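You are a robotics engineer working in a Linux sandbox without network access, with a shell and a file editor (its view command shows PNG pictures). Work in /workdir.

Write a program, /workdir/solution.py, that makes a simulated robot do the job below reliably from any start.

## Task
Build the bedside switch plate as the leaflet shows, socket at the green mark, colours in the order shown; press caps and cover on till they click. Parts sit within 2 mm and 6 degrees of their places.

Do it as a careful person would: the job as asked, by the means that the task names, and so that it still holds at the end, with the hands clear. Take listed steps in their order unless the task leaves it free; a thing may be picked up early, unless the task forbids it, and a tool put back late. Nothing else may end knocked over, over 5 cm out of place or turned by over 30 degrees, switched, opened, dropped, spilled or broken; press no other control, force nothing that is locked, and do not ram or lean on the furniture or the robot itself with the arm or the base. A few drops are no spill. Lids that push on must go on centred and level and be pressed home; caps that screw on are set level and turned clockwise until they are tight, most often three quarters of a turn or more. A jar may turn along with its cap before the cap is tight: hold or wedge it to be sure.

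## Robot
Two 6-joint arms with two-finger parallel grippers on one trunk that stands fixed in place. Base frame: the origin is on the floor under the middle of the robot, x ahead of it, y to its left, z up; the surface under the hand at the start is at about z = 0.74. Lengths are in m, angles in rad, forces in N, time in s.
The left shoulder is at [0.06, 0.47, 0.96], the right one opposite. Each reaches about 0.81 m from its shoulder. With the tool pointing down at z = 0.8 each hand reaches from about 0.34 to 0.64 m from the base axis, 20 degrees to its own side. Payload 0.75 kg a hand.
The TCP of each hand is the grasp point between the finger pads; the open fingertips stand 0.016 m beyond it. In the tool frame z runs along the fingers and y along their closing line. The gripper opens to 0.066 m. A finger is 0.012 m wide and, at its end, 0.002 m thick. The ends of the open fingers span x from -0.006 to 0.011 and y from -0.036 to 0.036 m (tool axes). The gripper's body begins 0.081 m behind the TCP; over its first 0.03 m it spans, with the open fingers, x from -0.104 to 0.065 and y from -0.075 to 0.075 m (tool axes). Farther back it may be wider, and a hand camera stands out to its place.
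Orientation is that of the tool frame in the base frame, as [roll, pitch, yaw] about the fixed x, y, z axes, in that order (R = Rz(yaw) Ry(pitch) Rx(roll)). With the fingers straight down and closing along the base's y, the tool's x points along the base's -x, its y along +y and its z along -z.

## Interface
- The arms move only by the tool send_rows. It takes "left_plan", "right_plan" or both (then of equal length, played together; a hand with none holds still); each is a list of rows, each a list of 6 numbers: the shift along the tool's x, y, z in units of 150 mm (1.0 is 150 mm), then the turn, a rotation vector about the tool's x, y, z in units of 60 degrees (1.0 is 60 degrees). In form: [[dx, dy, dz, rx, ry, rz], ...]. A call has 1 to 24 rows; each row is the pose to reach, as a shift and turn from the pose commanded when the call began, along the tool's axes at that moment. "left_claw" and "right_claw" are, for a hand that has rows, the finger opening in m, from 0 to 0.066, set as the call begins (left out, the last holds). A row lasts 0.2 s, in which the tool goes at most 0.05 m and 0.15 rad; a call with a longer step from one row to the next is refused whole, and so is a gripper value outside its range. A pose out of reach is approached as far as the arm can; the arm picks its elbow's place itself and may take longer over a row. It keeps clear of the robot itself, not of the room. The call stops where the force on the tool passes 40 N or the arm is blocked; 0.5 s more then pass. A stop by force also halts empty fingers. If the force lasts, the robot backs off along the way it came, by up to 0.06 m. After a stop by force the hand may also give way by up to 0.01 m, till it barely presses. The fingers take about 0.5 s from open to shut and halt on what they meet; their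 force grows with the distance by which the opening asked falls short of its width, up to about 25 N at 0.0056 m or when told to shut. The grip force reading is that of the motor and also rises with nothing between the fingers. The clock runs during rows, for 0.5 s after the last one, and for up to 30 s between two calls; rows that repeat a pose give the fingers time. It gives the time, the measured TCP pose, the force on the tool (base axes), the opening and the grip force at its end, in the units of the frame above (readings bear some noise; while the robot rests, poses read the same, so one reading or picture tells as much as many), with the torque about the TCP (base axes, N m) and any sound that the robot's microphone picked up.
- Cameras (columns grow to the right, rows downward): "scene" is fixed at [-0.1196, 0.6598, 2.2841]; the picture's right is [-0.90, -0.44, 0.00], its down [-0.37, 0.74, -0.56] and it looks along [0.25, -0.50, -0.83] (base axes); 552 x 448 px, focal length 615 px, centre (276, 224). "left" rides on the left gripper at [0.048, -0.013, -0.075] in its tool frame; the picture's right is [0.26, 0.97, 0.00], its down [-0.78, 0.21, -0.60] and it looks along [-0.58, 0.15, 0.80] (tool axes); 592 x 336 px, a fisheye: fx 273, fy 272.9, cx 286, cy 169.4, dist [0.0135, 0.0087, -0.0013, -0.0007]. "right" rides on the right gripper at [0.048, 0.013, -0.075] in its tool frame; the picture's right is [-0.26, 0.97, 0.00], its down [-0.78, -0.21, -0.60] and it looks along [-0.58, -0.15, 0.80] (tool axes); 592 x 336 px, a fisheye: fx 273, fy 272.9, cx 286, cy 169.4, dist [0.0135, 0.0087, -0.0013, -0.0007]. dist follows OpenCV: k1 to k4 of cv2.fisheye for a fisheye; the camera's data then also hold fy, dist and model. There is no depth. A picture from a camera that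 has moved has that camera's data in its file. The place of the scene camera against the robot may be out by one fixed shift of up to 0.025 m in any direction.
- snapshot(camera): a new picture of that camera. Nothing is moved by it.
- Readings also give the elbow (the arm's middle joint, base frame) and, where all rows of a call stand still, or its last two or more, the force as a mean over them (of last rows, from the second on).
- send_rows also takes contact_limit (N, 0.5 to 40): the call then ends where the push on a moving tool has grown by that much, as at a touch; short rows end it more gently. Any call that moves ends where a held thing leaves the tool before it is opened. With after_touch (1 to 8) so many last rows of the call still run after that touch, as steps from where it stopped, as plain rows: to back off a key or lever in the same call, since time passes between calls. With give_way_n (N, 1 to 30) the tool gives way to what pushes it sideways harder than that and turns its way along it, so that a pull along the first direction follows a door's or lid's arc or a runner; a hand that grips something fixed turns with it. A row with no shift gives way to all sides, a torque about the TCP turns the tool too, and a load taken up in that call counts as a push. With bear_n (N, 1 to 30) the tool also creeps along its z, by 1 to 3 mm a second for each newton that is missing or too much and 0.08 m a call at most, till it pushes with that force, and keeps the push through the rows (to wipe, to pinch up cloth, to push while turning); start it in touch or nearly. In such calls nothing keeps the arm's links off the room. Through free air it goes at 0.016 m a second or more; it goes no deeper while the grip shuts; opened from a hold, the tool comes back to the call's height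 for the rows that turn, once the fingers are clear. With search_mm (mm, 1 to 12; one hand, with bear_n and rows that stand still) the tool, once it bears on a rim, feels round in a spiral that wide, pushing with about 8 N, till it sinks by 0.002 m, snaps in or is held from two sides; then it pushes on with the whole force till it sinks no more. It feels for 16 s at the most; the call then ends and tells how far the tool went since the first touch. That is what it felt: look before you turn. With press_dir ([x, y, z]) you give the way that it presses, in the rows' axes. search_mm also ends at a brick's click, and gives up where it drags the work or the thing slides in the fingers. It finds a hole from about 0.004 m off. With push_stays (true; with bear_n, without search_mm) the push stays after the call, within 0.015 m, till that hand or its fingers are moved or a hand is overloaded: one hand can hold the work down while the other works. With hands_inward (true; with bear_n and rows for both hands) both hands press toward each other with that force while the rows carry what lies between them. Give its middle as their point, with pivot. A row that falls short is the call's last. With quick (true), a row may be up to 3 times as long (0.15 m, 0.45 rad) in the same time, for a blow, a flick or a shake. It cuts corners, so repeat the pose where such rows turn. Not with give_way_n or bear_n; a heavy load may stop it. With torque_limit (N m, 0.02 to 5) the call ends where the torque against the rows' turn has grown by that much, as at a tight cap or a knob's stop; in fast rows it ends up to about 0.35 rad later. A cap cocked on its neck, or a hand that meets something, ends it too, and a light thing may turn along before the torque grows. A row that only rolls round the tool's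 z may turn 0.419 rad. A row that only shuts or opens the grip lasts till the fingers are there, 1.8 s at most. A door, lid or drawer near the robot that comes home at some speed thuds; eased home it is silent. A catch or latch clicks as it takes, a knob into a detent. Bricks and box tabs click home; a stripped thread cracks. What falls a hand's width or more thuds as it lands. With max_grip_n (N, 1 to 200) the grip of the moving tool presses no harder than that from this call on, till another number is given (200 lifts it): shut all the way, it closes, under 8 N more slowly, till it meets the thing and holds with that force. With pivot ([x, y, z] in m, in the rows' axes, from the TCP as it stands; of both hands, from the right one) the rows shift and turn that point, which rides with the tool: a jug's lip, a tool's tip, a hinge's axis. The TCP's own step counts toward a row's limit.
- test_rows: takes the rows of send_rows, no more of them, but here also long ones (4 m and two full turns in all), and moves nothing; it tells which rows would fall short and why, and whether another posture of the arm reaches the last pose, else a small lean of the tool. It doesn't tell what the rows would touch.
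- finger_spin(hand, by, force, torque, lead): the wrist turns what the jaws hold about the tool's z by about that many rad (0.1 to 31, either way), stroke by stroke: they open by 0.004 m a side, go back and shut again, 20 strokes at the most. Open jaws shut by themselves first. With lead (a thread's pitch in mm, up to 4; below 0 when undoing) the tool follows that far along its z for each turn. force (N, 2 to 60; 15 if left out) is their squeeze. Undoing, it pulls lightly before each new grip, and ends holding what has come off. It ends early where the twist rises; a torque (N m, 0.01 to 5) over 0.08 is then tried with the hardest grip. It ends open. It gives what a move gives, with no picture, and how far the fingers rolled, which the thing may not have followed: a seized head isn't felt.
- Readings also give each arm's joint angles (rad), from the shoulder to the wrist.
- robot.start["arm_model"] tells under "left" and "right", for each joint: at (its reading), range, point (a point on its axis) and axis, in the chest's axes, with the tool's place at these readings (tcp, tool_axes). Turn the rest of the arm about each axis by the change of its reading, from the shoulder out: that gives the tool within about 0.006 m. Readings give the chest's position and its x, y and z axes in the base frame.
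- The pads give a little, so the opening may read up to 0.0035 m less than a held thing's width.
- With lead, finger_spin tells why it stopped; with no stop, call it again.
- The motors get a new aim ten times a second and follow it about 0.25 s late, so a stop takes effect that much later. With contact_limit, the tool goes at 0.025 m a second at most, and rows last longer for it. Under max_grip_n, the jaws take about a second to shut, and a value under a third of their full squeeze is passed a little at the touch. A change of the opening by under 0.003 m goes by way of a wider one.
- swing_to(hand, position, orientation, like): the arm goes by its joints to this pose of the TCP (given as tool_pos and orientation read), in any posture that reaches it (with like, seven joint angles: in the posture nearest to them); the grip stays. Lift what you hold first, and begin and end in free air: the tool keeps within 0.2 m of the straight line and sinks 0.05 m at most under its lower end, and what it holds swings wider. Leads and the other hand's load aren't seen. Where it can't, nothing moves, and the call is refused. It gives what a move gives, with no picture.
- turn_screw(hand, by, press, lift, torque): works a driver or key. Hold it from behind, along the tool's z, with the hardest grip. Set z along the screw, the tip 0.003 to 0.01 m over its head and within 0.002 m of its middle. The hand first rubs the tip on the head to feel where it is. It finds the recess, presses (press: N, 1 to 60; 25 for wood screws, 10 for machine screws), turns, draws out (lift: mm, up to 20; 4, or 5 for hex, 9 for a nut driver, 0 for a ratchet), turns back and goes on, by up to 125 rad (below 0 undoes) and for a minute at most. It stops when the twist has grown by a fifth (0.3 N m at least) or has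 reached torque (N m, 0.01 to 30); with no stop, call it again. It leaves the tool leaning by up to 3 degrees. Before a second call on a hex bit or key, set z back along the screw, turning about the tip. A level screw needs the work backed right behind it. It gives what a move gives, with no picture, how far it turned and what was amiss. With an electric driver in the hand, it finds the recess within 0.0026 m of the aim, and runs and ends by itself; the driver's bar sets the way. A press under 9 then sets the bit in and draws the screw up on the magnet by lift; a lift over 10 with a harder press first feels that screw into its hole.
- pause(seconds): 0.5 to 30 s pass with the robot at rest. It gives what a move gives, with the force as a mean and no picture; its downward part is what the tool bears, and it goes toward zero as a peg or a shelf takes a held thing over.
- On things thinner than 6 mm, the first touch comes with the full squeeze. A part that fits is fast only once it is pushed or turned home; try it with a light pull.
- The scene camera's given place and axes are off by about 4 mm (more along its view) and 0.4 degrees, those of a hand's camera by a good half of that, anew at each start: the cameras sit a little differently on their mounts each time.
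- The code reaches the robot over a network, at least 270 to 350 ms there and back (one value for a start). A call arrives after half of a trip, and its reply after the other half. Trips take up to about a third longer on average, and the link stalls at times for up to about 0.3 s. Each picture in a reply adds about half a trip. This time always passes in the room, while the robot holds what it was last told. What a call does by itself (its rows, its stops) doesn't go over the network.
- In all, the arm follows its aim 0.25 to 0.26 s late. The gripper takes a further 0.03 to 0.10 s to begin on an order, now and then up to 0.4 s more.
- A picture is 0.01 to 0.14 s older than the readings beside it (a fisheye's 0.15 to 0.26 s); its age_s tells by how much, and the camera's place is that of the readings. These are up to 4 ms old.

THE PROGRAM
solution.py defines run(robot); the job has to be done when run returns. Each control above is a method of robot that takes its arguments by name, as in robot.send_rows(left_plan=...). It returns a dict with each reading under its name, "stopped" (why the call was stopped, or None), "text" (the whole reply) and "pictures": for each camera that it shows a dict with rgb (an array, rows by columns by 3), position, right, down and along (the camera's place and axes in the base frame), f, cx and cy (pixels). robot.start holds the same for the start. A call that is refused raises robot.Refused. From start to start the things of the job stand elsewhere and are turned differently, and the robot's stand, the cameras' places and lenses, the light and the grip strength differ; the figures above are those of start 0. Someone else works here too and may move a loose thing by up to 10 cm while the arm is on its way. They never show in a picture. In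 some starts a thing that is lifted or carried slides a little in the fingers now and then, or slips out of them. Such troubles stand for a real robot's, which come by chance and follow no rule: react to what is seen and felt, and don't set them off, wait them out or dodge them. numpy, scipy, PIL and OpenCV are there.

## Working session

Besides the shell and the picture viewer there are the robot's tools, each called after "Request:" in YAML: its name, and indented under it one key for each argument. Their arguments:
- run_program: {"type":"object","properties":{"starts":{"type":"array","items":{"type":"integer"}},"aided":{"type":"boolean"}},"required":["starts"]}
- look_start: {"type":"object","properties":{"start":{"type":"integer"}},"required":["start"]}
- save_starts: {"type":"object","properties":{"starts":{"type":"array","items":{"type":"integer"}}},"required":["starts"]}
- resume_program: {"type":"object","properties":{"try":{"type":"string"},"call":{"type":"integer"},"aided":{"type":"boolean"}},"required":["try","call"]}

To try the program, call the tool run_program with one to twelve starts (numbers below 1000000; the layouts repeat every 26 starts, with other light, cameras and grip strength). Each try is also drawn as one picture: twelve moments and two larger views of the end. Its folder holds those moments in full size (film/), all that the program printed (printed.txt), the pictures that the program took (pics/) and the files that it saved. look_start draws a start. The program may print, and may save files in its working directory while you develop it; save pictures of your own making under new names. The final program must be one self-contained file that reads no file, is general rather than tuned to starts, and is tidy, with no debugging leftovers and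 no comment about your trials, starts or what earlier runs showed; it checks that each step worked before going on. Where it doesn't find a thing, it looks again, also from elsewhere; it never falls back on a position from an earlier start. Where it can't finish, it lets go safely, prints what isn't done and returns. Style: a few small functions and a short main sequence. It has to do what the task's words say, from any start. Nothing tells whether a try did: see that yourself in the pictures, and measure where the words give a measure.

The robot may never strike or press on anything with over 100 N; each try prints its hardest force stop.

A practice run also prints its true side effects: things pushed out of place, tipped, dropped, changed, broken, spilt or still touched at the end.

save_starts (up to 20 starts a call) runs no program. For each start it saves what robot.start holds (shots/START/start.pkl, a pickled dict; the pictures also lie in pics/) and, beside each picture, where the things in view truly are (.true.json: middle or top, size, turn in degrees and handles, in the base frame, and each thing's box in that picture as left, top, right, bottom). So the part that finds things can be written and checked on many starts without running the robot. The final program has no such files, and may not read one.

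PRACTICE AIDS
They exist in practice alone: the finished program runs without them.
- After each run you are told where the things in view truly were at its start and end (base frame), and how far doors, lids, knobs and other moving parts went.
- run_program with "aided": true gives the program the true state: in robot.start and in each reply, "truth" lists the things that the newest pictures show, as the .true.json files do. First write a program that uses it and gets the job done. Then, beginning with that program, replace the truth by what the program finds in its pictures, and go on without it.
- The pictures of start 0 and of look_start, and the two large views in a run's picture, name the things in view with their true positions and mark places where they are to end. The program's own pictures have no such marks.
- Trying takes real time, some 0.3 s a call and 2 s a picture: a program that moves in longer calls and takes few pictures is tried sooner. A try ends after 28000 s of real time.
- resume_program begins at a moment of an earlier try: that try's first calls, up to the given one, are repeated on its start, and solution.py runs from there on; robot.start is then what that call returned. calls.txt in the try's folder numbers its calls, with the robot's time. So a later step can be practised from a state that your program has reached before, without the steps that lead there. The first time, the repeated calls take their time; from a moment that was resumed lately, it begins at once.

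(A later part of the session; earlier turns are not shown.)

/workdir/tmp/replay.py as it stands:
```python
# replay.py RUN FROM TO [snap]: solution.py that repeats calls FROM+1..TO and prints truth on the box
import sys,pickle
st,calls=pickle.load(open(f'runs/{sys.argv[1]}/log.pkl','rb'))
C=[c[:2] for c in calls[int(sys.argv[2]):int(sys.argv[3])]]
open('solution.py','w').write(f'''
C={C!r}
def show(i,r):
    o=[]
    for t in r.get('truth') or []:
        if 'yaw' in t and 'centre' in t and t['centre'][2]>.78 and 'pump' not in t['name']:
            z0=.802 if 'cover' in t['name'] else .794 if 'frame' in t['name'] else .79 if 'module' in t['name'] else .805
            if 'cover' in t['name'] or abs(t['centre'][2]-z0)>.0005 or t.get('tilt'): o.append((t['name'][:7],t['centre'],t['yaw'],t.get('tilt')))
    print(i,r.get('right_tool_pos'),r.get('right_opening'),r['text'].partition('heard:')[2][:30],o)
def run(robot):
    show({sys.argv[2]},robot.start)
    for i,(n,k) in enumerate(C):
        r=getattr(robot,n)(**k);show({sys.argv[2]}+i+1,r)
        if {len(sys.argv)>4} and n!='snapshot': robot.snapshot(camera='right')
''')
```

Request:
run_program:
  starts: [277,278,279,280,281,282,283,284,285,286,287,288]

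```text
start 277: the program ran to its end; ended at 1014 s after 527 calls; force stops 0; side effects: none; picture: runs/042_start277/film.png
truly, at the start (base frame, m): grid frame middle [0.298, -0.062, 0.754], turned -91.0 degrees; wide socket module middle [0.581, 0.106, 0.757], turned -64.0 degrees; pilot lamp module middle [0.507, 0.005, 0.757], turned -115.0 degrees; switch module middle [0.398, -0.026, 0.757], turned -67.0 degrees; switch module middle [0.491, 0.115, 0.757], turned -106.0 degrees; switch module middle [0.437, 0.058, 0.757], turned -120.0 degrees; switch module middle [0.413, 0.159, 0.757], turned -108.0 degrees; switch module middle [0.477, 0.162, 0.757], turned -82.0 degrees; socket face middle [0.54, -0.465, 0.746], turned -73.0 degrees; orange lens middle [0.422, -0.439, 0.746], turned -69.0 degrees; red rocker middle [0.469, -0.491, 0.746], turned -112.0 degrees; black rocker middle [0.542, -0.4, 0.746], turned -76.0 degrees; white rocker middle [0.294, -0.479, 0.746], turned -92.0 degrees; blue rocker middle [0.377, -0.518, 0.746], turned -84.0 degrees; black rocker middle [0.48, -0.356, 0.746], turned -91.0 degrees; cover plate middle [0.307, -0.326, 0.757], turned -84.0 degrees
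truly, at the end (base frame, m): grid frame middle [0.485, -0.19, 0.794], turned -90.0 degrees; pilot lamp module middle [0.485, -0.267, 0.79], turned -90.0 degrees; switch module middle [0.484, -0.156, 0.79], turned -90.0 degrees; switch module middle [0.484, -0.245, 0.79], turned -90.0 degrees; switch module middle [0.484, -0.178, 0.79], turned -90.0 degrees; switch module middle [0.484, -0.2, 0.79], turned -90.0 degrees; switch module middle [0.484, -0.223, 0.79], turned -90.0 degrees; socket face middle [0.484, -0.123, 0.805], turned -90.0 degrees; orange lens middle [0.485, -0.267, 0.805], turned -90.0 degrees; red rocker middle [0.484, -0.156, 0.805], turned -90.0 degrees; black rocker middle [0.484, -0.245, 0.805], turned -90.0 degrees; white rocker middle [0.484, -0.2, 0.805], turned -90.0 degrees; blue rocker middle [0.484, -0.223, 0.805], turned -90.0 degrees; black rocker middle [0.484, -0.178, 0.805], turned -90.0 degrees; cover plate middle [0.485, -0.19, 0.802], turned -90.0 degrees; blue dispenser pump head middle [0.405, 0.32, 0.896], slid to -0.0 (shut 0.0, open 0.011)
truly, parts that move: blue dispenser pump head slides from 0 (shut) to 11 (open) mm: -0 at the start, -0 to -0 on the way, -0 at the end

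start 278: the program ran to its end; ended at 1022 s after 535 calls; force stops 0; side effects: none; picture: runs/042_start278/film.png
truly, at the start (base frame, m): grid frame middle [0.296, -0.056, 0.754], turned -89.0 degrees; wide socket module middle [0.573, 0.055, 0.757], turned -90.0 degrees; pilot lamp module middle [0.466, -0.004, 0.757], turned -73.0 degrees; switch module middle [0.397, -0.014, 0.757], turned -97.0 degrees; switch module middle [0.481, 0.07, 0.757], turned -93.0 degrees; switch module middle [0.434, 0.116, 0.757], turned -85.0 degrees; switch module middle [0.317, 0.123, 0.757], turned -66.0 degrees; switch module middle [0.544, 0.194, 0.757], turned -101.0 degrees; socket face middle [0.526, -0.481, 0.746], turned -67.0 degrees; orange lens middle [0.455, -0.445, 0.746], turned -76.0 degrees; red rocker middle [0.423, -0.56, 0.746], turned -85.0 degrees; black rocker middle [0.5, -0.395, 0.746], turned -103.0 degrees; white rocker middle [0.426, -0.506, 0.746], turned -61.0 degrees; blue rocker middle [0.561, -0.548, 0.746], turned -85.0 degrees; black rocker middle [0.421, -0.392, 0.746], turned -70.0 degrees; cover plate middle [0.305, -0.319, 0.757], turned -96.0 degrees
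truly, at the end (base frame, m): pilot lamp module middle [0.485, -0.267, 0.79], turned -90.0 degrees; switch module middle [0.486, -0.245, 0.79], turned -90.0 degrees; socket face middle [0.486, -0.122, 0.805], turned -90.0 degrees; orange lens middle [0.485, -0.267, 0.805], turned -90.0 degrees; red rocker middle [0.486, -0.156, 0.805], turned -90.0 degrees; black rocker middle [0.486, -0.178, 0.805], turned -90.0 degrees; white rocker middle [0.486, -0.2, 0.805], turned -90.0 degrees; blue rocker middle [0.486, -0.223, 0.805], turned -90.0 degrees; black rocker middle [0.486, -0.245, 0.805], turned -90.0 degrees; cover plate middle [0.485, -0.19, 0.802], turned -90.0 degrees; blue dispenser pump head middle [0.405, 0.32, 0.896], slid to -0.0 (shut 0.0, open 0.011); blue dispenser pump middle [0.405, 0.325, 0.811], turned -90.0 degrees; brass thumb nut middle [0.295, 0.32, 0.747], turned 90.0 degrees; frame rest middle [0.305, -0.319, 0.746], turned -96.0 degrees; brass thumb nut middle [0.295, 0.39, 0.747], turned 90.0 degrees; black dispenser pump head middle [0.475, 0.32, 0.896], slid to -0.0 (shut 0.0, open 0.011)
truly, parts that move: blue dispenser pump head slides from 0 (shut) to 11 (open) mm: -0 at the start, -0 to -0 on the way, -0 at the end; black dispenser pump head slides from 0 (shut) to 11 (open) mm: -0 at the start, -0 to -0 on the way, -0 at the end

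start 279: the program ran to its end; ended at 1109 s after 546 calls; force stops 0; side effects: none; picture: runs/042_start279/film.png
truly, at the start (base frame, m): grid frame middle [0.306, -0.066, 0.754], turned -81.0 degrees; wide socket module middle [0.526, 0.083, 0.757], turned -78.0 degrees; pilot lamp module middle [0.536, -0.011, 0.757], turned -100.0 degrees; switch module middle [0.446, -0.002, 0.757], turned -100.0 degrees; switch module middle [0.451, 0.059, 0.757], turned -87.0 degrees; switch module middle [0.446, 0.175, 0.757], turned -106.0 degrees; switch module middle [0.329, 0.139, 0.757], turned -105.0 degrees; switch module middle [0.646, 0.132, 0.757], turned -119.0 degrees; socket face middle [0.56, -0.47, 0.746], turned -98.0 degrees; orange lens middle [0.487, -0.461, 0.746], turned -50.0 degrees; red rocker middle [0.399, -0.548, 0.746], turned -67.0 degrees; black rocker middle [0.511, -0.397, 0.746], turned -75.0 degrees; white rocker middle [0.343, -0.494, 0.746], turned -74.0 degrees; blue rocker middle [0.529, -0.558, 0.746], turned -91.0 degrees; black rocker middle [0.441, -0.36, 0.746], turned -104.0 degrees; cover plate middle [0.317, -0.339, 0.757], turned -94.0 degrees
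truly, at the end (base frame, m): grid frame middle [0.486, -0.19, 0.794], turned -90.0 degrees; pilot lamp module middle [0.486, -0.267, 0.79], turned -90.0 degrees; switch module middle [0.486, -0.222, 0.79], turned -90.0 degrees; switch module middle [0.486, -0.2, 0.79], turned -90.0 degrees; switch module middle [0.486, -0.178, 0.79], turned -90.0 degrees; switch module middle [0.486, -0.245, 0.79], turned -90.0 degrees; socket face middle [0.486, -0.123, 0.805], turned -90.0 degrees; orange lens middle [0.486, -0.267, 0.805], turned -90.0 degrees; red rocker middle [0.486, -0.156, 0.805], turned -90.0 degrees; black rocker middle [0.486, -0.178, 0.805], turned -90.0 degrees; white rocker middle [0.486, -0.2, 0.805], turned -91.0 degrees; blue rocker middle [0.486, -0.222, 0.805], turned -90.0 degrees; black rocker middle [0.486, -0.245, 0.805], turned -90.0 degrees; cover plate middle [0.485, -0.19, 0.802], turned -90.0 degrees; blue dispenser pump head middle [0.405, 0.32, 0.896], slid to -0.0 (shut 0.0, open 0.011); blue dispenser pump middle [0.405, 0.325, 0.811], turned -90.0 degrees
truly, parts that move: blue dispenser pump head slides from 0 (shut) to 11 (open) mm: -0 at the start, -0 to -0 on the way, -0 at the end

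start 280: the program ran to its end; ended at 1119 s after 550 calls; force stops 0; side effects: none; picture: runs/042_start280/film.png
truly, at the start (base frame, m): grid frame middle [0.311, -0.055, 0.754], turned -100.0 degrees; wide socket module middle [0.607, 0.106, 0.757], turned -116.0 degrees; pilot lamp module middle [0.519, 0.0, 0.757], turned -109.0 degrees; switch module middle [0.431, 0.02, 0.757], turned -90.0 degrees; switch module middle [0.459, 0.089, 0.757], turned -96.0 degrees; switch module middle [0.41, 0.135, 0.757], turned -107.0 degrees; switch module middle [0.298, 0.154, 0.757], turned -106.0 degrees; switch module middle [0.586, 0.181, 0.757], turned -70.0 degrees; socket face middle [0.516, -0.457, 0.746], turned -67.0 degrees; orange lens middle [0.433, -0.444, 0.746], turned -79.0 degrees; red rocker middle [0.439, -0.543, 0.746], turned -119.0 degrees; black rocker middle [0.53, -0.397, 0.746], turned -84.0 degrees; white rocker middle [0.279, -0.49, 0.746], turned -91.0 degrees; blue rocker middle [0.538, -0.531, 0.746], turned -85.0 degrees; black rocker middle [0.449, -0.383, 0.746], turned -78.0 degrees; cover plate middle [0.316, -0.331, 0.757], turned -84.0 degrees
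truly, at the end (base frame, m): grid frame middle [0.485, -0.191, 0.794], turned -90.0 degrees; pilot lamp module middle [0.486, -0.268, 0.79], turned -90.0 degrees; switch module middle [0.486, -0.246, 0.79], turned -90.0 degrees; switch module middle [0.486, -0.201, 0.79], turned -90.0 degrees; switch module middle [0.486, -0.223, 0.79], turned -90.0 degrees; switch module middle [0.486, -0.179, 0.79], turned -90.0 degrees; socket face middle [0.485, -0.124, 0.805], turned -90.0 degrees; orange lens middle [0.486, -0.268, 0.805], turned -90.0 degrees; red rocker middle [0.486, -0.157, 0.805], turned -90.0 degrees; black rocker middle [0.486, -0.179, 0.805], turned -89.0 degrees; white rocker middle [0.486, -0.201, 0.805], turned -90.0 degrees; blue rocker middle [0.486, -0.223, 0.805], turned -90.0 degrees; black rocker middle [0.486, -0.246, 0.805], turned -90.0 degrees; cover plate middle [0.485, -0.19, 0.802], turned -90.0 degrees; blue dispenser pump head middle [0.405, 0.32, 0.896], slid to -0.0 (shut 0.0, open 0.011); blue dispenser pump middle [0.405, 0.325, 0.811], turned -90.0 degrees
truly, parts that move: blue dispenser pump head slides from 0 (shut) to 11 (open) mm: -0 at the start, -0 to -0 on the way, -0 at the end

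start 281: the program ran to its end; ended at 1916 s after 800 calls; force stops 5, the hardest at 50 N; side effects: none; picture: runs/042_start281/film.png
truly, at the start (base frame, m): grid frame middle [0.286, -0.035, 0.754], turned -88.0 degrees; wide socket module middle [0.607, -0.005, 0.757], turned -81.0 degrees; pilot lamp module middle [0.46, -0.01, 0.757], turned -76.0 degrees; switch module middle [0.383, -0.004, 0.757], turned -92.0 degrees; switch module middle [0.508, 0.09, 0.757], turned -126.0 degrees; switch module middle [0.388, 0.07, 0.757], turned -73.0 degrees; switch module middle [0.292, 0.137, 0.757], turned -110.0 degrees; switch module middle [0.54, 0.184, 0.757], turned -93.0 degrees; socket face middle [0.526, -0.487, 0.746], turned -99.0 degrees; orange lens middle [0.449, -0.452, 0.746], turned -82.0 degrees; red rocker middle [0.404, -0.527, 0.746], turned -130.0 degrees; black rocker middle [0.551, -0.399, 0.746], turned -74.0 degrees; white rocker middle [0.294, -0.508, 0.746], turned -110.0 degrees; blue rocker middle [0.498, -0.559, 0.746], turned -92.0 degrees; black rocker middle [0.418, -0.392, 0.746], turned -123.0 degrees; cover plate middle [0.311, -0.328, 0.757], turned -89.0 degrees
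truly, at the end (base frame, m): grid frame middle [0.485, -0.19, 0.794], turned -90.0 degrees; wide socket module middle [0.485, -0.122, 0.79], turned -90.0 degrees; pilot lamp module middle [0.485, -0.267, 0.79], turned -90.0 degrees; switch module middle [0.485, -0.178, 0.79], turned -90.0 degrees; switch module middle [0.332, -0.195, 0.751], turned 96.0 degrees; switch module middle [0.485, -0.223, 0.79], turned -90.0 degrees; socket face middle [0.485, -0.122, 0.805], turned -90.0 degrees; orange lens middle [0.485, -0.267, 0.805], turned -90.0 degrees; red rocker middle [0.485, -0.156, 0.805], turned -90.0 degrees; black rocker middle [0.485, -0.245, 0.805], turned -90.0 degrees; white rocker middle [0.33, -0.18, 0.751], turned 97.0 degrees; blue rocker middle [0.485, -0.223, 0.805], turned -90.0 degrees; black rocker middle [0.485, -0.178, 0.805], turned -89.0 degrees; cover plate middle [0.398, -0.181, 0.755], turned -89.0 degrees; blue dispenser pump head middle [0.405, 0.32, 0.896], slid to -0.0 (shut 0.0, open 0.011); blue dispenser pump middle [0.405, 0.325, 0.811], turned -90.0 degrees
truly, parts that move: blue dispenser pump head slides from 0 (shut) to 11 (open) mm: -0 at the start, -0 to -0 on the way, -0 at the end; black dispenser pump head slides from 0 (shut) to 11 (open) mm: -0 at the start, -0 to -0 on the way, -0 at the end; green dispenser pump head slides from 0 (shut) to 11 (open) mm: -0 at the start, -0 to -0 on the way, -0 at the end
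Not fitted: cover plate (the right arm stopped: stopped in row 3 (right hand): the force on the tool passed its limit at 42 N (the readings are from after the stop); the commanded pose is now the measured one).

start 282: the program ran to its end; ended at 1054 s after 527 calls; force stops 0; side effects: none; picture: runs/042_start282/film.png
truly, at the start (base frame, m): grid frame middle [0.297, -0.064, 0.754], turned -90.0 degrees; wide socket module middle [0.506, 0.099, 0.757], turned -96.0 degrees; pilot lamp module middle [0.542, -0.006, 0.757], turned -99.0 degrees; switch module middle [0.437, -0.014, 0.757], turned -96.0 degrees; switch module middle [0.409, 0.077, 0.757], turned -78.0 degrees; switch module middle [0.438, 0.128, 0.757], turned -83.0 degrees; switch module middle [0.318, 0.105, 0.757], turned -76.0 degrees; switch module middle [0.504, 0.187, 0.757], turned -92.0 degrees; socket face middle [0.636, -0.394, 0.746], turned -94.0 degrees; orange lens middle [0.441, -0.453, 0.746], turned -111.0 degrees; red rocker middle [0.432, -0.541, 0.746], turned -93.0 degrees; black rocker middle [0.519, -0.422, 0.746], turned -95.0 degrees; white rocker middle [0.37, -0.482, 0.746], turned -128.0 degrees; blue rocker middle [0.638, -0.543, 0.746], turned -100.0 degrees; black rocker middle [0.425, -0.402, 0.746], turned -77.0 degrees; cover plate middle [0.315, -0.324, 0.757], turned -90.0 degrees
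truly, at the end (base frame, m): grid frame middle [0.485, -0.19, 0.794], turned -90.0 degrees; pilot lamp module middle [0.485, -0.267, 0.79], turned -90.0 degrees; switch module middle [0.484, -0.178, 0.79], turned -90.0 degrees; switch module middle [0.484, -0.223, 0.79], turned -90.0 degrees; switch module middle [0.484, -0.2, 0.79], turned -91.0 degrees; switch module middle [0.484, -0.245, 0.79], turned -90.0 degrees; socket face middle [0.485, -0.123, 0.805], turned -90.0 degrees; orange lens middle [0.485, -0.267, 0.805], turned -90.0 degrees; red rocker middle [0.484, -0.156, 0.805], turned -90.0 degrees; black rocker middle [0.484, -0.178, 0.805], turned -90.0 degrees; white rocker middle [0.484, -0.2, 0.805], turned -90.0 degrees; blue rocker middle [0.484, -0.223, 0.805], turned -90.0 degrees; black rocker middle [0.484, -0.245, 0.805], turned -90.0 degrees; cover plate middle [0.485, -0.19, 0.802], turned -89.0 degrees; blue dispenser pump head middle [0.405, 0.32, 0.896], slid to -0.0 (shut 0.0, open 0.011); blue dispenser pump middle [0.405, 0.325, 0.811], turned -90.0 degrees
truly, parts that move: blue dispenser pump head slides from 0 (shut) to 11 (open) mm: -0 at the start, -0 to -0 on the way, -0 at the end

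start 283: the program ran to its end; ended at 1112 s after 575 calls; force stops 0; side effects: none; picture: runs/042_start283/film.png
truly, at the start (base frame, m): grid frame middle [0.33, -0.039, 0.754], turned -91.0 degrees; wide socket module middle [0.578, 0.123, 0.757], turned -60.0 degrees; pilot lamp module middle [0.557, 0.049, 0.757], turned -91.0 degrees; switch module middle [0.425, -0.004, 0.757], turned -103.0 degrees; switch module middle [0.481, 0.078, 0.757], turned -82.0 degrees; switch module middle [0.437, 0.167, 0.757], turned -80.0 degrees; switch module middle [0.319, 0.135, 0.757], turned -76.0 degrees; switch module middle [0.614, 0.189, 0.757], turned -55.0 degrees; socket face middle [0.569, -0.459, 0.746], turned -102.0 degrees; orange lens middle [0.436, -0.454, 0.746], turned -127.0 degrees; red rocker middle [0.445, -0.533, 0.746], turned -75.0 degrees; black rocker middle [0.489, -0.387, 0.746], turned -111.0 degrees; white rocker middle [0.372, -0.509, 0.746], turned -94.0 degrees; blue rocker middle [0.616, -0.528, 0.746], turned -76.0 degrees; black rocker middle [0.421, -0.369, 0.746], turned -104.0 degrees; cover plate middle [0.297, -0.32, 0.757], turned -88.0 degrees
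truly, at the end (base frame, m): grid frame middle [0.485, -0.19, 0.794], turned -90.0 degrees; pilot lamp module middle [0.484, -0.267, 0.79], turned -90.0 degrees; switch module middle [0.484, -0.2, 0.79], turned -90.0 degrees; switch module middle [0.484, -0.245, 0.79], turned -90.0 degrees; switch module middle [0.484, -0.222, 0.79], turned -90.0 degrees; switch module middle [0.484, -0.178, 0.79], turned -90.0 degrees; socket face middle [0.484, -0.123, 0.805], turned -90.0 degrees; orange lens middle [0.484, -0.267, 0.805], turned -90.0 degrees; red rocker middle [0.484, -0.156, 0.805], turned -90.0 degrees; black rocker middle [0.484, -0.178, 0.805], turned -90.0 degrees; white rocker middle [0.484, -0.2, 0.805], turned -90.0 degrees; blue rocker middle [0.484, -0.222, 0.805], turned -90.0 degrees; black rocker middle [0.484, -0.245, 0.805], turned -90.0 degrees; cover plate middle [0.485, -0.19, 0.802], turned -90.0 degrees; blue dispenser pump head middle [0.405, 0.32, 0.896], slid to -0.0 (shut 0.0, open 0.011); blue dispenser pump middle [0.405, 0.325, 0.811], turned -90.0 degrees
truly, parts that move: blue dispenser pump head slides from 0 (shut) to 11 (open) mm: -0 at the start, -0 to -0 on the way, -0 at the end

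start 284: the program ran to its end; ended at 978 s after 499 calls; force stops 0; side effects: none; picture: runs/042_start284/film.png
truly, at the start (base frame, m): grid frame middle [0.304, -0.038, 0.754], turned -93.0 degrees; wide socket module middle [0.6, 0.041, 0.757], turned -83.0 degrees; pilot lamp module middle [0.49, 0.044, 0.757], turned -73.0 degrees; switch module middle [0.421, 0.028, 0.757], turned -92.0 degrees; switch module middle [0.503, 0.096, 0.757], turned -113.0 degrees; switch module middle [0.405, 0.112, 0.757], turned -89.0 degrees; switch module middle [0.286, 0.136, 0.757], turned -66.0 degrees; switch module middle [0.617, 0.131, 0.757], turned -64.0 degrees; socket face middle [0.512, -0.478, 0.746], turned -106.0 degrees; orange lens middle [0.406, -0.457, 0.746], turned -67.0 degrees; red rocker middle [0.425, -0.519, 0.746], turned -79.0 degrees; black rocker middle [0.544, -0.397, 0.746], turned -101.0 degrees; white rocker middle [0.358, -0.515, 0.746], turned -98.0 degrees; blue rocker middle [0.445, -0.574, 0.746], turned -95.0 degrees; black rocker middle [0.428, -0.385, 0.746], turned -83.0 degrees; cover plate middle [0.309, -0.313, 0.757], turned -94.0 degrees
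truly, at the end (base frame, m): grid frame middle [0.485, -0.19, 0.794], turned -90.0 degrees; wide socket module middle [0.485, -0.122, 0.79], turned -90.0 degrees; pilot lamp module middle [0.485, -0.267, 0.79], turned -90.0 degrees; switch module middle [0.484, -0.2, 0.79], turned -90.0 degrees; switch module middle [0.485, -0.222, 0.79], turned -90.0 degrees; switch module middle [0.485, -0.178, 0.79], turned -90.0 degrees; switch module middle [0.485, -0.245, 0.79], turned -90.0 degrees; switch module middle [0.485, -0.156, 0.79], turned -90.0 degrees; socket face middle [0.485, -0.122, 0.805], turned -90.0 degrees; orange lens middle [0.485, -0.267, 0.805], turned -90.0 degrees; red rocker middle [0.485, -0.156, 0.805], turned -90.0 degrees; black rocker middle [0.485, -0.245, 0.805], turned -90.0 degrees; white rocker middle [0.484, -0.2, 0.805], turned -90.0 degrees; blue rocker middle [0.485, -0.222, 0.805], turned -90.0 degrees; black rocker middle [0.485, -0.178, 0.805], turned -91.0 degrees; cover plate middle [0.485, -0.19, 0.802], turned -90.0 degrees

start 285: the program ran to its end; ended at 1009 s after 513 calls; force stops 0; side effects: none; picture: runs/042_start285/film.png
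truly, at the start (base frame, m): grid frame middle [0.292, -0.069, 0.754], turned -86.0 degrees; wide socket module middle [0.589, -0.037, 0.757], turned -85.0 degrees; pilot lamp module middle [0.459, 0.004, 0.757], turned -71.0 degrees; switch module middle [0.393, 0.024, 0.757], turned -99.0 degrees; switch module middle [0.452, 0.081, 0.757], turned -108.0 degrees; switch module middle [0.527, 0.091, 0.757], turned -83.0 degrees; switch module middle [0.308, 0.14, 0.757], turned -58.0 degrees; switch module middle [0.519, 0.181, 0.757], turned -117.0 degrees; socket face middle [0.637, -0.387, 0.746], turned -125.0 degrees; orange lens middle [0.478, -0.465, 0.746], turned -67.0 degrees; red rocker middle [0.405, -0.505, 0.746], turned -105.0 degrees; black rocker middle [0.544, -0.412, 0.746], turned -103.0 degrees; white rocker middle [0.331, -0.492, 0.746], turned -80.0 degrees; blue rocker middle [0.482, -0.534, 0.746], turned -90.0 degrees; black rocker middle [0.454, -0.373, 0.746], turned -88.0 degrees; cover plate middle [0.315, -0.329, 0.757], turned -86.0 degrees
truly, at the end (base frame, m): pilot lamp module middle [0.484, -0.267, 0.79], turned -90.0 degrees; switch module middle [0.485, -0.245, 0.79], turned -90.0 degrees; socket face middle [0.484, -0.123, 0.805], turned -90.0 degrees; orange lens middle [0.484, -0.267, 0.805], turned -90.0 degrees; red rocker middle [0.484, -0.156, 0.805], turned -90.0 degrees; black rocker middle [0.484, -0.178, 0.805], turned -90.0 degrees; white rocker middle [0.485, -0.2, 0.805], turned -90.0 degrees; blue rocker middle [0.485, -0.223, 0.805], turned -90.0 degrees; black rocker middle [0.485, -0.245, 0.805], turned -90.0 degrees; cover plate middle [0.485, -0.19, 0.802], turned -90.0 degrees; blue dispenser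 pump head middle [0.405, 0.32, 0.896], slid to -0.0 (shut 0.0, open 0.011); blue dispenser pump middle [0.405, 0.325, 0.811], turned -90.0 degrees; brass thumb nut middle [0.295, 0.32, 0.747], turned 90.0 degrees; frame rest middle [0.315, -0.329, 0.746], turned -86.0 degrees; black dispenser pump head middle [0.475, 0.32, 0.896], slid to -0.0 (shut 0.0, open 0.011); brass thumb nut middle [0.295, 0.39, 0.747], turned 90.0 degrees
truly, parts that move: blue dispenser pump head slides from 0 (shut) to 11 (open) mm: -0 at the start, -0 to -0 on the way, -0 at the end; black dispenser pump head slides from 0 (shut) to 11 (open) mm: -0 at the start, -0 to -0 on the way, -0 at the end; green dispenser pump head slides from 0 (shut) to 11 (open) mm: -0 at the start, -0 to -0 on the way, -0 at the end

start 286: the program ran to its end; ended at 1054 s after 529 calls; force stops 0; side effects: none; picture: runs/042_start286/film.png
truly, at the start (base frame, m): grid frame middle [0.321, -0.034, 0.754], turned -89.0 degrees; wide socket module middle [0.576, -0.003, 0.757], turned -110.0 degrees; pilot lamp module middle [0.507, -0.001, 0.757], turned -91.0 degrees; switch module middle [0.486, 0.063, 0.757], turned -85.0 degrees; switch module middle [0.423, 0.041, 0.757], turned -85.0 degrees; switch module middle [0.435, 0.176, 0.757], turned -83.0 degrees; switch module middle [0.366, 0.131, 0.757], turned -49.0 degrees; switch module middle [0.511, 0.136, 0.757], turned -89.0 degrees; socket face middle [0.488, -0.482, 0.746], turned -101.0 degrees; orange lens middle [0.42, -0.453, 0.746], turned -91.0 degrees; red rocker middle [0.407, -0.535, 0.746], turned -84.0 degrees; black rocker middle [0.488, -0.427, 0.746], turned -97.0 degrees; white rocker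 middle [0.263, -0.499, 0.746], turned -116.0 degrees; blue rocker middle [0.536, -0.553, 0.746], turned -100.0 degrees; black rocker middle [0.428, -0.372, 0.746], turned -124.0 degrees; cover plate middle [0.324, -0.332, 0.757], turned -92.0 degrees
truly, at the end (base frame, m): grid frame middle [0.485, -0.19, 0.794], turned -90.0 degrees; wide socket module middle [0.485, -0.123, 0.79], turned -91.0 degrees; pilot lamp module middle [0.484, -0.267, 0.79], turned -91.0 degrees; switch module middle [0.484, -0.245, 0.79], turned -90.0 degrees; switch module middle [0.484, -0.156, 0.79], turned -90.0 degrees; switch module middle [0.484, -0.223, 0.79], turned -90.0 degrees; switch module middle [0.485, -0.2, 0.79], turned -90.0 degrees; switch module middle [0.485, -0.178, 0.79], turned -90.0 degrees; socket face middle [0.485, -0.123, 0.805], turned -91.0 degrees; orange lens middle [0.484, -0.267, 0.805], turned -90.0 degrees; red rocker middle [0.484, -0.156, 0.805], turned -90.0 degrees; black rocker middle [0.485, -0.178, 0.805], turned -89.0 degrees; white rocker middle [0.485, -0.2, 0.805], turned -91.0 degrees; blue rocker middle [0.484, -0.223, 0.805], turned -90.0 degrees; black rocker middle [0.484, -0.245, 0.805], turned -90.0 degrees; cover plate middle [0.485, -0.19, 0.802], turned -91.0 degrees

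start 287: the program ran to its end; ended at 1075 s after 540 calls; force stops 0; side effects: none; picture: runs/042_start287/film.png
truly, at the start (base frame, m): grid frame middle [0.286, -0.048, 0.754], turned -90.0 degrees; wide socket module middle [0.635, 0.041, 0.757], turned -108.0 degrees; pilot lamp module middle [0.546, 0.045, 0.757], turned -122.0 degrees; switch module middle [0.423, -0.013, 0.757], turned -72.0 degrees; switch module middle [0.466, 0.081, 0.757], turned -94.0 degrees; switch module middle [0.403, 0.099, 0.757], turned -95.0 degrees; switch module middle [0.435, 0.174, 0.757], turned -99.0 degrees; switch module middle [0.508, 0.19, 0.757], turned -88.0 degrees; socket face middle [0.522, -0.464, 0.746], turned -73.0 degrees; orange lens middle [0.428, -0.46, 0.746], turned -81.0 degrees; red rocker middle [0.44, -0.552, 0.746], turned -78.0 degrees; black rocker middle [0.513, -0.404, 0.746], turned -80.0 degrees; white rocker middle [0.373, -0.519, 0.746], turned -90.0 degrees; blue rocker middle [0.546, -0.545, 0.746], turned -83.0 degrees; black rocker middle [0.437, -0.364, 0.746], turned -92.0 degrees; cover plate middle [0.315, -0.326, 0.757], turned -99.0 degrees
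truly, at the end (base frame, m): grid frame middle [0.486, -0.19, 0.794], turned -90.0 degrees; pilot lamp module middle [0.486, -0.267, 0.79], turned -90.0 degrees; switch module middle [0.486, -0.223, 0.79], turned -90.0 degrees; switch module middle [0.486, -0.2, 0.79], turned -90.0 degrees; switch module middle [0.486, -0.178, 0.79], turned -90.0 degrees; socket face middle [0.486, -0.123, 0.805], turned -90.0 degrees; orange lens middle [0.486, -0.267, 0.805], turned -90.0 degrees; red rocker middle [0.486, -0.156, 0.805], turned -90.0 degrees; black rocker middle [0.486, -0.178, 0.805], turned -90.0 degrees; white rocker middle [0.486, -0.2, 0.805], turned -90.0 degrees; blue rocker middle [0.486, -0.223, 0.805], turned -90.0 degrees; black rocker middle [0.486, -0.245, 0.805], turned -90.0 degrees; cover plate middle [0.485, -0.19, 0.802], turned -90.0 degrees; blue dispenser pump middle [0.405, 0.325, 0.811], turned -90.0 degrees; frame rest middle [0.315, -0.326, 0.746], turned -99.0 degrees; black dispenser pump middle [0.475, 0.325, 0.811], turned -90.0 degrees
truly, parts that move: blue dispenser pump head slides from 0 (shut) to 11 (open) mm: -0 at the start, -0 to -0 on the way, -0 at the end

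start 288: the program ran to its end; ended at 1092 s after 539 calls; force stops 0; side effects: none; picture: runs/042_start288/film.png
truly, at the start (base frame, m): grid frame middle [0.308, -0.065, 0.754], turned -87.0 degrees; wide socket module middle [0.509, 0.1, 0.757], turned -92.0 degrees; pilot lamp module middle [0.492, 0.039, 0.757], turned -51.0 degrees; switch module middle [0.423, -0.026, 0.757], turned -79.0 degrees; switch module middle [0.41, 0.059, 0.757], turned -83.0 degrees; switch module middle [0.41, 0.146, 0.757], turned -106.0 degrees; switch module middle [0.347, 0.146, 0.757], turned -81.0 degrees; switch module middle [0.614, 0.165, 0.757], turned -84.0 degrees; socket face middle [0.596, -0.476, 0.746], turned -110.0 degrees; orange lens middle [0.451, -0.45, 0.746], turned -65.0 degrees; red rocker middle [0.528, -0.497, 0.746], turned -85.0 degrees; black rocker middle [0.521, -0.384, 0.746], turned -104.0 degrees; white rocker middle [0.401, -0.532, 0.746], turned -118.0 degrees; blue rocker middle [0.517, -0.587, 0.746], turned -98.0 degrees; black rocker middle [0.407, -0.366, 0.746], turned -95.0 degrees; cover plate middle [0.309, -0.342, 0.757], turned -93.0 degrees
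truly, at the end (base frame, m): grid frame middle [0.486, -0.189, 0.794], turned -90.0 degrees; wide socket module middle [0.486, -0.123, 0.79], turned -90.0 degrees; pilot lamp module middle [0.486, -0.267, 0.79], turned -90.0 degrees; switch module middle [0.486, -0.178, 0.79], turned -90.0 degrees; switch module middle [0.486, -0.245, 0.79], turned -90.0 degrees; switch module middle [0.486, -0.2, 0.79], turned -90.0 degrees; switch module middle [0.486, -0.223, 0.79], turned -90.0 degrees; switch module middle [0.486, -0.156, 0.79], turned -90.0 degrees; socket face middle [0.486, -0.123, 0.805], turned -90.0 degrees; orange lens middle [0.486, -0.267, 0.805], turned -90.0 degrees; red rocker middle [0.486, -0.156, 0.805], turned -90.0 degrees; black rocker middle [0.486, -0.245, 0.805], turned -91.0 degrees; white rocker middle [0.486, -0.2, 0.805], turned -90.0 degrees; blue rocker middle [0.486, -0.223, 0.805], turned -90.0 degrees; black rocker middle [0.486, -0.178, 0.805], turned -90.0 degrees; cover plate middle [0.485, -0.19, 0.802], turned -90.0 degrees
truly, parts that move: blue dispenser pump head slides from 0 (shut) to 11 (open) mm: -0 at the start, -0 to -0 on the way, -0 at the end
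```

```bash
cd /workdir; cat dev/replay.py | head -60; cat tmp/a2.py; ls runs/042_start281; sed -n '495,600p' runs/042_start281/calls.txt | awk '{printf "%s:%s:%s ",$1,$2,substr($4,1,4)}'; ls runs/042_start281/pics | grep png | awk -F_ '$1>=500' | tr '\n' ' '
```

```text
# usage: from replay import *; G=replay('runs/008_start0')  -> globals of the program, with VIEWS, LOGL
import os; os.environ['OMP_NUM_THREADS']='1'; os.environ['OPENBLAS_NUM_THREADS']='1'
import pickle,glob,cv2,numpy as np,sys,json
from scipy.spatial.transform import Rotation
os.system('rm -f /workdir/tmp/a.png')
class End(BaseException): pass
class Offline:
    offline=True
    class Refused(Exception): pass
    def __init__(s,d,fake,upto):
        s.start,s.log=pickle.load(open(d+'/log.pkl','rb')); s.d=d; s.i=0; s.fake=fake; s.last=dict(s.start); s.pics=dict(s.start['pictures']); s.aim={}
        s.files=sorted((f for f in glob.glob(d+'/pics/*.png') if '/000_' not in f),key=lambda f:int(f.split('/')[-1].split('_')[0]))
        if upto: s.log=s.log[:upto]
    def sync(s):
        while s.i<len(s.log) and s.log[s.i][0]!='snapshot': s.last=dict(s.log[s.i][2]); s.i+=1
        return s.last
    def __getattr__(s,name):
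        def call(**kw):
            for sd in ('left','right'):
                if kw.get('hand')==sd and name=='swing_to': s.aim[sd]=(np.array(kw['position']),Rotation.from_euler('xyz',kw['orientation']))
                if sd+'_plan' in kw:
                    p,R=s.aim[sd]; r=np.array(kw[sd+'_plan'][-1]); s.aim[sd]=(p+R.apply(r[:3]*.15),R*Rotation.from_rotvec(r[3:]*np.pi/3))
            if s.i<len(s.log) and s.log[s.i][0]==name:
                r=s.log[s.i][2]; s.i+=1
                for c,p in r['pictures'].items(): p['rgb']=cv2.imread(s.files.pop(0))[:,:,::-1].copy()
                if name!='snapshot': s.last=dict(r)
                return r
            if s.i<len(s.log) and name!='snapshot': return dict(s.last,stopped=None)
            if not s.fake: raise End(f'end at {s.i}/{len(s.log)}')
            s.log=[]
            if name=='snapshot':
                c=kw['camera']; p=dict(s.pics[c]); R=Rotation.from_euler('xyz',s.last[c+'_orientation'])*Rotation.from_euler('xyz',s.start[c+'_orientation']).inv()
                p['position']=R.apply(np.subtract(p['position'],s.start[c+'_tool_pos']))+s.last[c+'_tool_pos']
                for k in ('right','down','along'): p[k]=R.apply(p[k])
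                return {'pictures':{c:p},'text':''}
            for sd,(p,R) in s.aim.items(): s.last[sd+'_tool_pos']=p; s.last[sd+'_orientation']=R.as_euler('xyz')
            return dict(s.last)
        return call
def load(src='solution.py'):
    G={'__name__':'__main__'}; exec(compile(open(src).read(),src,'exec'),G); exec(open('dev/dbg.py').read(),G); return G
def replay(d,fake=False,upto=None,src='solution.py',G=None):
    G=G or load(src)
    try: G['run'](Offline(d,fake,upto))
    except End as e: print(d,e)
    return G
def show(G,views,nc=3,sc=1.0,crop=None,fn='/workdir/tmp/a.png',sel=slice(-3,None),gamma=.7):
    ims=[]
    for v in views:
        fits=getattr(v,'fits',[])[sel]
        groups=[([(sh,v.camera@np.linalg.inv(f[2])@p) for sh,p in f[0]],[(sh,v.camera@np.linalg.inv(f[2])@p) for sh,p in f[1]]) for f in fits]
        ims.append(G['draw'](v,groups,sc,crop,text=f'{v.n} '+' '.join('%.2f'%f[3] for f in fits),gamma=gamma))
    G['montage'](ims,nc,fn)
import sys;sys.path.insert(0,'dev')
from data import *
ims=[];sc=float(sys.argv[2]);crop=None if sys.argv[3]=='full' else (160,70,460,336)
for a in sys.argv[4:]:
    s,c=a.split(':');c=int(c)
    r=next(records(f'runs/{sys.argv[1]}_start{s}',None,lambda r:r.call>=c))
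    ims.append(draw(r.view,[([(r.part.shape,r.result[0])],[])] if r.part else [],sc,crop,text=f'{r.view.n} {r.kind}',gamma=.5))
montage(ims,int(1500//ims[0].shape[1]))
calls.txt
film
film.png
pics
printed.txt
solution.py
495:1010.5:snap 496:1012.9:send 497:1015.5:send 498:1018.1:send 499:1022.8:send 500:1023.2:snap 501:1028.5:send 502:1029.0:snap 503:1031.2:send 504:1034.1:send 505:1036.6:send 506:1041.3:send 507:1041.7:snap 508:1047.0:send 509:1047.4:snap 510:1049.9:send 511:1052.8:send 512:1055.5:send 513:1060.3:send 514:1060.7:snap 515:1066.0:send 516:1066.4:snap 517:1068.6:send 518:1071.5:send 519:1074.0:send 520:1078.8:send 521:1079.2:snap 522:1084.1:send 523:1084.5:snap 524:1086.8:send 525:1089.8:send 526:1092.6:send 527:1096.9:send 528:1097.3:snap 529:1102.3:send 530:1102.7:snap 531:1105.0:send 532:1109.1:send 533:1111.9:send 534:1114.1:send 535:1116.2:send 536:1117.3:swin 537:1121.6:send 538:1122.0:snap 539:1126.9:send 540:1127.3:snap 541:1129.8:send 542:1132.3:send 543:1134.9:send 544:1139.4:send 545:1139.7:snap 546:1144.7:send 547:1145.0:snap 548:1147.5:send 549:1150.1:send 550:1152.7:send 551:1157.0:send 552:1157.4:snap 553:1162.4:send 554:1162.8:snap 555:1165.1:send 556:1167.6:send 557:1170.1:send 558:1174.5:send 559:1174.8:snap 560:1179.7:send 561:1180.1:snap 562:1182.3:send 563:1185.3:send 564:1188.0:send 565:1192.3:send 566:1192.7:snap 567:1197.6:send 568:1198.0:snap 569:1200.3:send 570:1203.3:send 571:1205.8:send 572:1210.2:send 573:1210.5:snap 574:1215.4:send 575:1215.9:snap 576:1218.2:send 577:1222.2:send 578:1225.2:send 579:1229.5:send 580:1229.9:snap 581:1234.8:send 582:1235.2:snap 583:1237.5:send 584:1241.9:send 585:1244.8:send 586:1249.5:send 587:1249.9:snap 588:1252.4:send 589:1252.7:snap 590:1255.0:send 591:1255.4:snap 592:1257.9:send 593:1258.3:snap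 594:1287.1:send 595:1287.4:snap 596:1289.9:send 597:1292.0:send 598:1293.2:swin 599:1297.3:send 600:1297.7:snap 501_right.png 503_right.png 512_right.png 514_right.png 518_right.png 521_right.png 523_right.png 525_right.png 532_right.png 534_right.png 539_right.png 541_right.png 547_right.png 549_right.png 554_right.png 556_right.png 561_right.png 563_right.png 569_right.png 571_right.png 576_right.png 578_right.png 586_right.png 588_right.png 594_right.png 596_right.png 601_right.png 603_right.png 608_right.png 610_right.png 616_right.png 618_right.png 623_right.png 625_right.png 630_right.png 632_right.png 637_right.png 639_right.png 641_right.png 644_right.png 646_right.png 651_right.png 653_right.png 655_right.png 657_right.png 660_right.png 665_right.png 667_right.png 669_right.png 671_right.png 673_right.png 675_right.png 677_right.png 679_right.png 681_right.png 683_right.png 685_right.png 687_right.png 690_right.png 692_right.png 694_left.png 696_left.png 698_left.png 700_left.png 702_left.png 704_left.png 706_left.png 708_left.png 710_left.png 712_left.png 719_right.png 721_right.png 723_right.png 725_right.png 727_right.png 729_right.png 731_right.png 733_right.png 735_right.png 737_right.png 739_right.png 746_right.png 748_right.png 753_right.png 755_right.png 760_right.png 762_right.png 767_right.png 769_right.png 774_right.png 776_right.png 782_right.png 784_right.png 789_right.png 791_right.png 796_right.png 798_right.png 800_right.png 802_right.png 805_right.png 810_right.png 815_right.png 817_right.png 819_right.png 821_right.png 823_right.png 825_right.png 832_right.png 834_right.png 836_right.png 838_right.png 841_right.png 843_right.png 849_right.png 851_right.png 
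```

View /workdir/runs/042_start281/film.png

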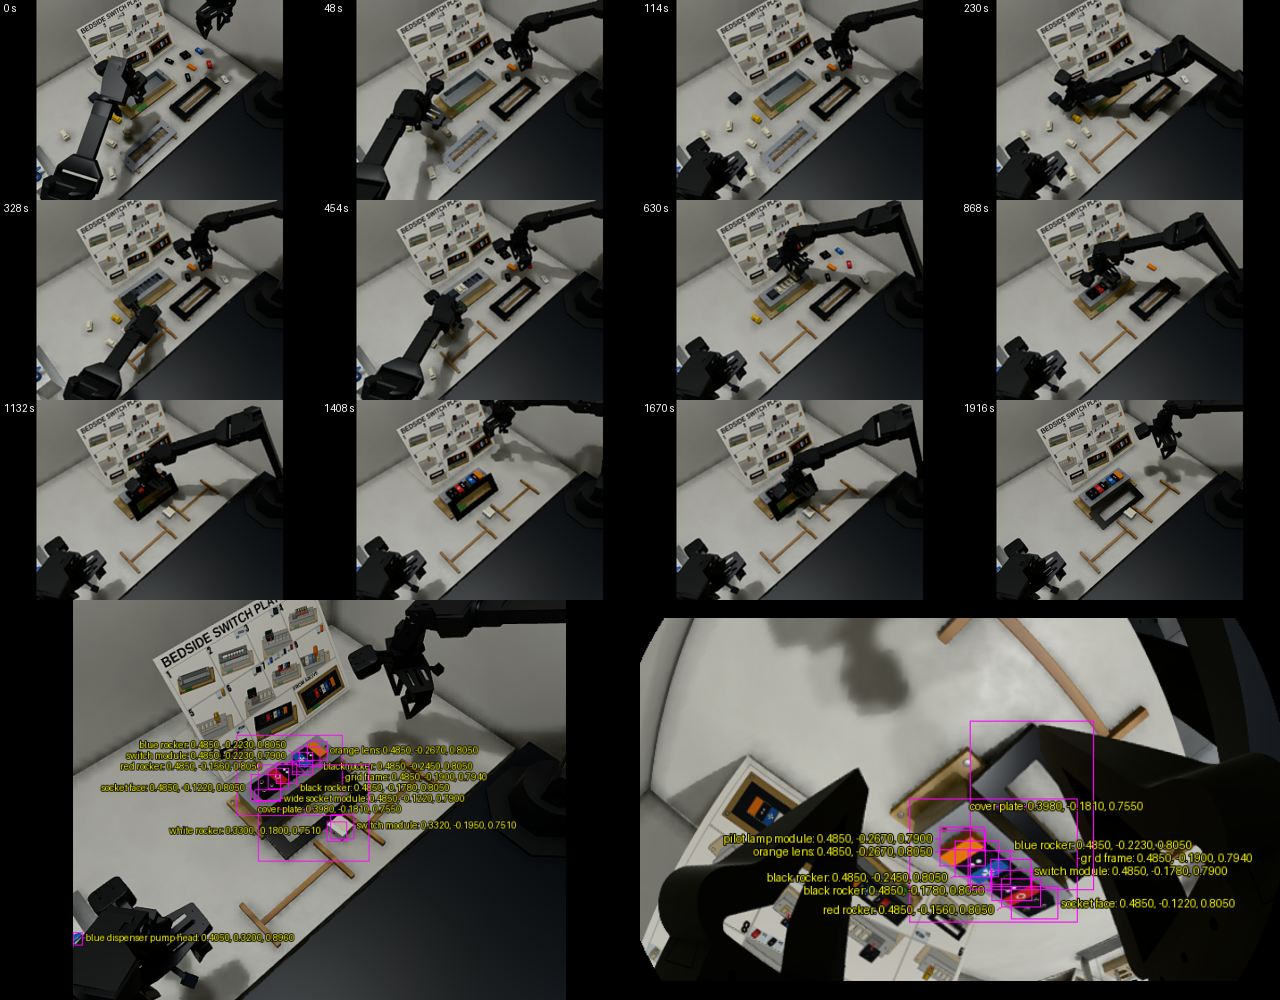

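```bash
cd /workdir; cat > tmp/pm.py <<'E'
import sys,glob,cv2,numpy as np
r=sys.argv[1]; a,b=int(sys.argv[2]),int(sys.argv[3]); sc=float(sys.argv[4]); st=int(sys.argv[5]) if len(sys.argv)>5 else 1
calls=[int(l.split()[0]) for l in open(f'runs/{r}/calls.txt') if 'snapshot' in l]
fs=sorted((f for f in glob.glob(f'runs/{r}/pics/*.png') if '/000_' not in f),key=lambda f:int(f.split('/')[-1].split('_')[0]))
ims=[]
for c,f in zip(calls,fs):
    if a<=c<=b:
        im=cv2.resize(cv2.imread(f),(int(592*sc),int(336*sc)),interpolation=cv2.INTER_AREA); im=(255*(im/255.)**.6).astype(np.uint8); cv2.putText(im,str(c),(3,15),0,.5,(0,255,255),1); ims.append(im)
ims=ims[::st]
n=int(1500//ims[0].shape[1])
while len(ims)%n: ims.append(ims[0]*0)
cv2.imwrite('tmp/a.png',np.vstack([np.hstack(ims[i:i+n]) for i in range(0,len(ims),n)]))
E
python3 tmp/pm.py 042_start281 440 500 0.5; sed -n '440,495p' runs/042_start281/calls.txt | awk '{printf "%s:%s:%s ",$1,$2,substr($4,1,4)}'
```

```text
440:906.2:send 441:908.5:send 442:910.2:send 443:912.9:send 444:914.9:send 445:918.0:send 446:918.4:snap 447:920.9:send 448:921.4:snap 449:923.5:send 450:925.1:send 451:927.0:send 452:927.4:snap 453:930.8:send 454:931.2:snap 455:933.1:send 456:933.4:snap 457:935.3:send 458:935.8:snap 459:937.8:send 460:939.1:send 461:940.6:send 462:942.9:send 463:944.5:send 464:947.4:send 465:949.3:send 466:952.2:send 467:952.6:snap 468:955.6:send 469:956.0:snap 470:958.2:send 471:959.9:send 472:961.8:send 473:962.2:snap 474:967.1:send 475:967.5:snap 476:969.6:send 477:970.0:snap 478:971.7:send 479:972.1:snap 480:974.2:send 481:976.0:send 482:977.3:send 483:979.5:send 484:981.8:send 485:986.3:send 486:986.7:snap 487:992.0:send 488:992.4:snap 489:994.7:send 490:997.2:send 491:999.7:send 492:1004.4:send 493:1004.8:snap 494:1010.1:send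 495:1010.5:snap 
```

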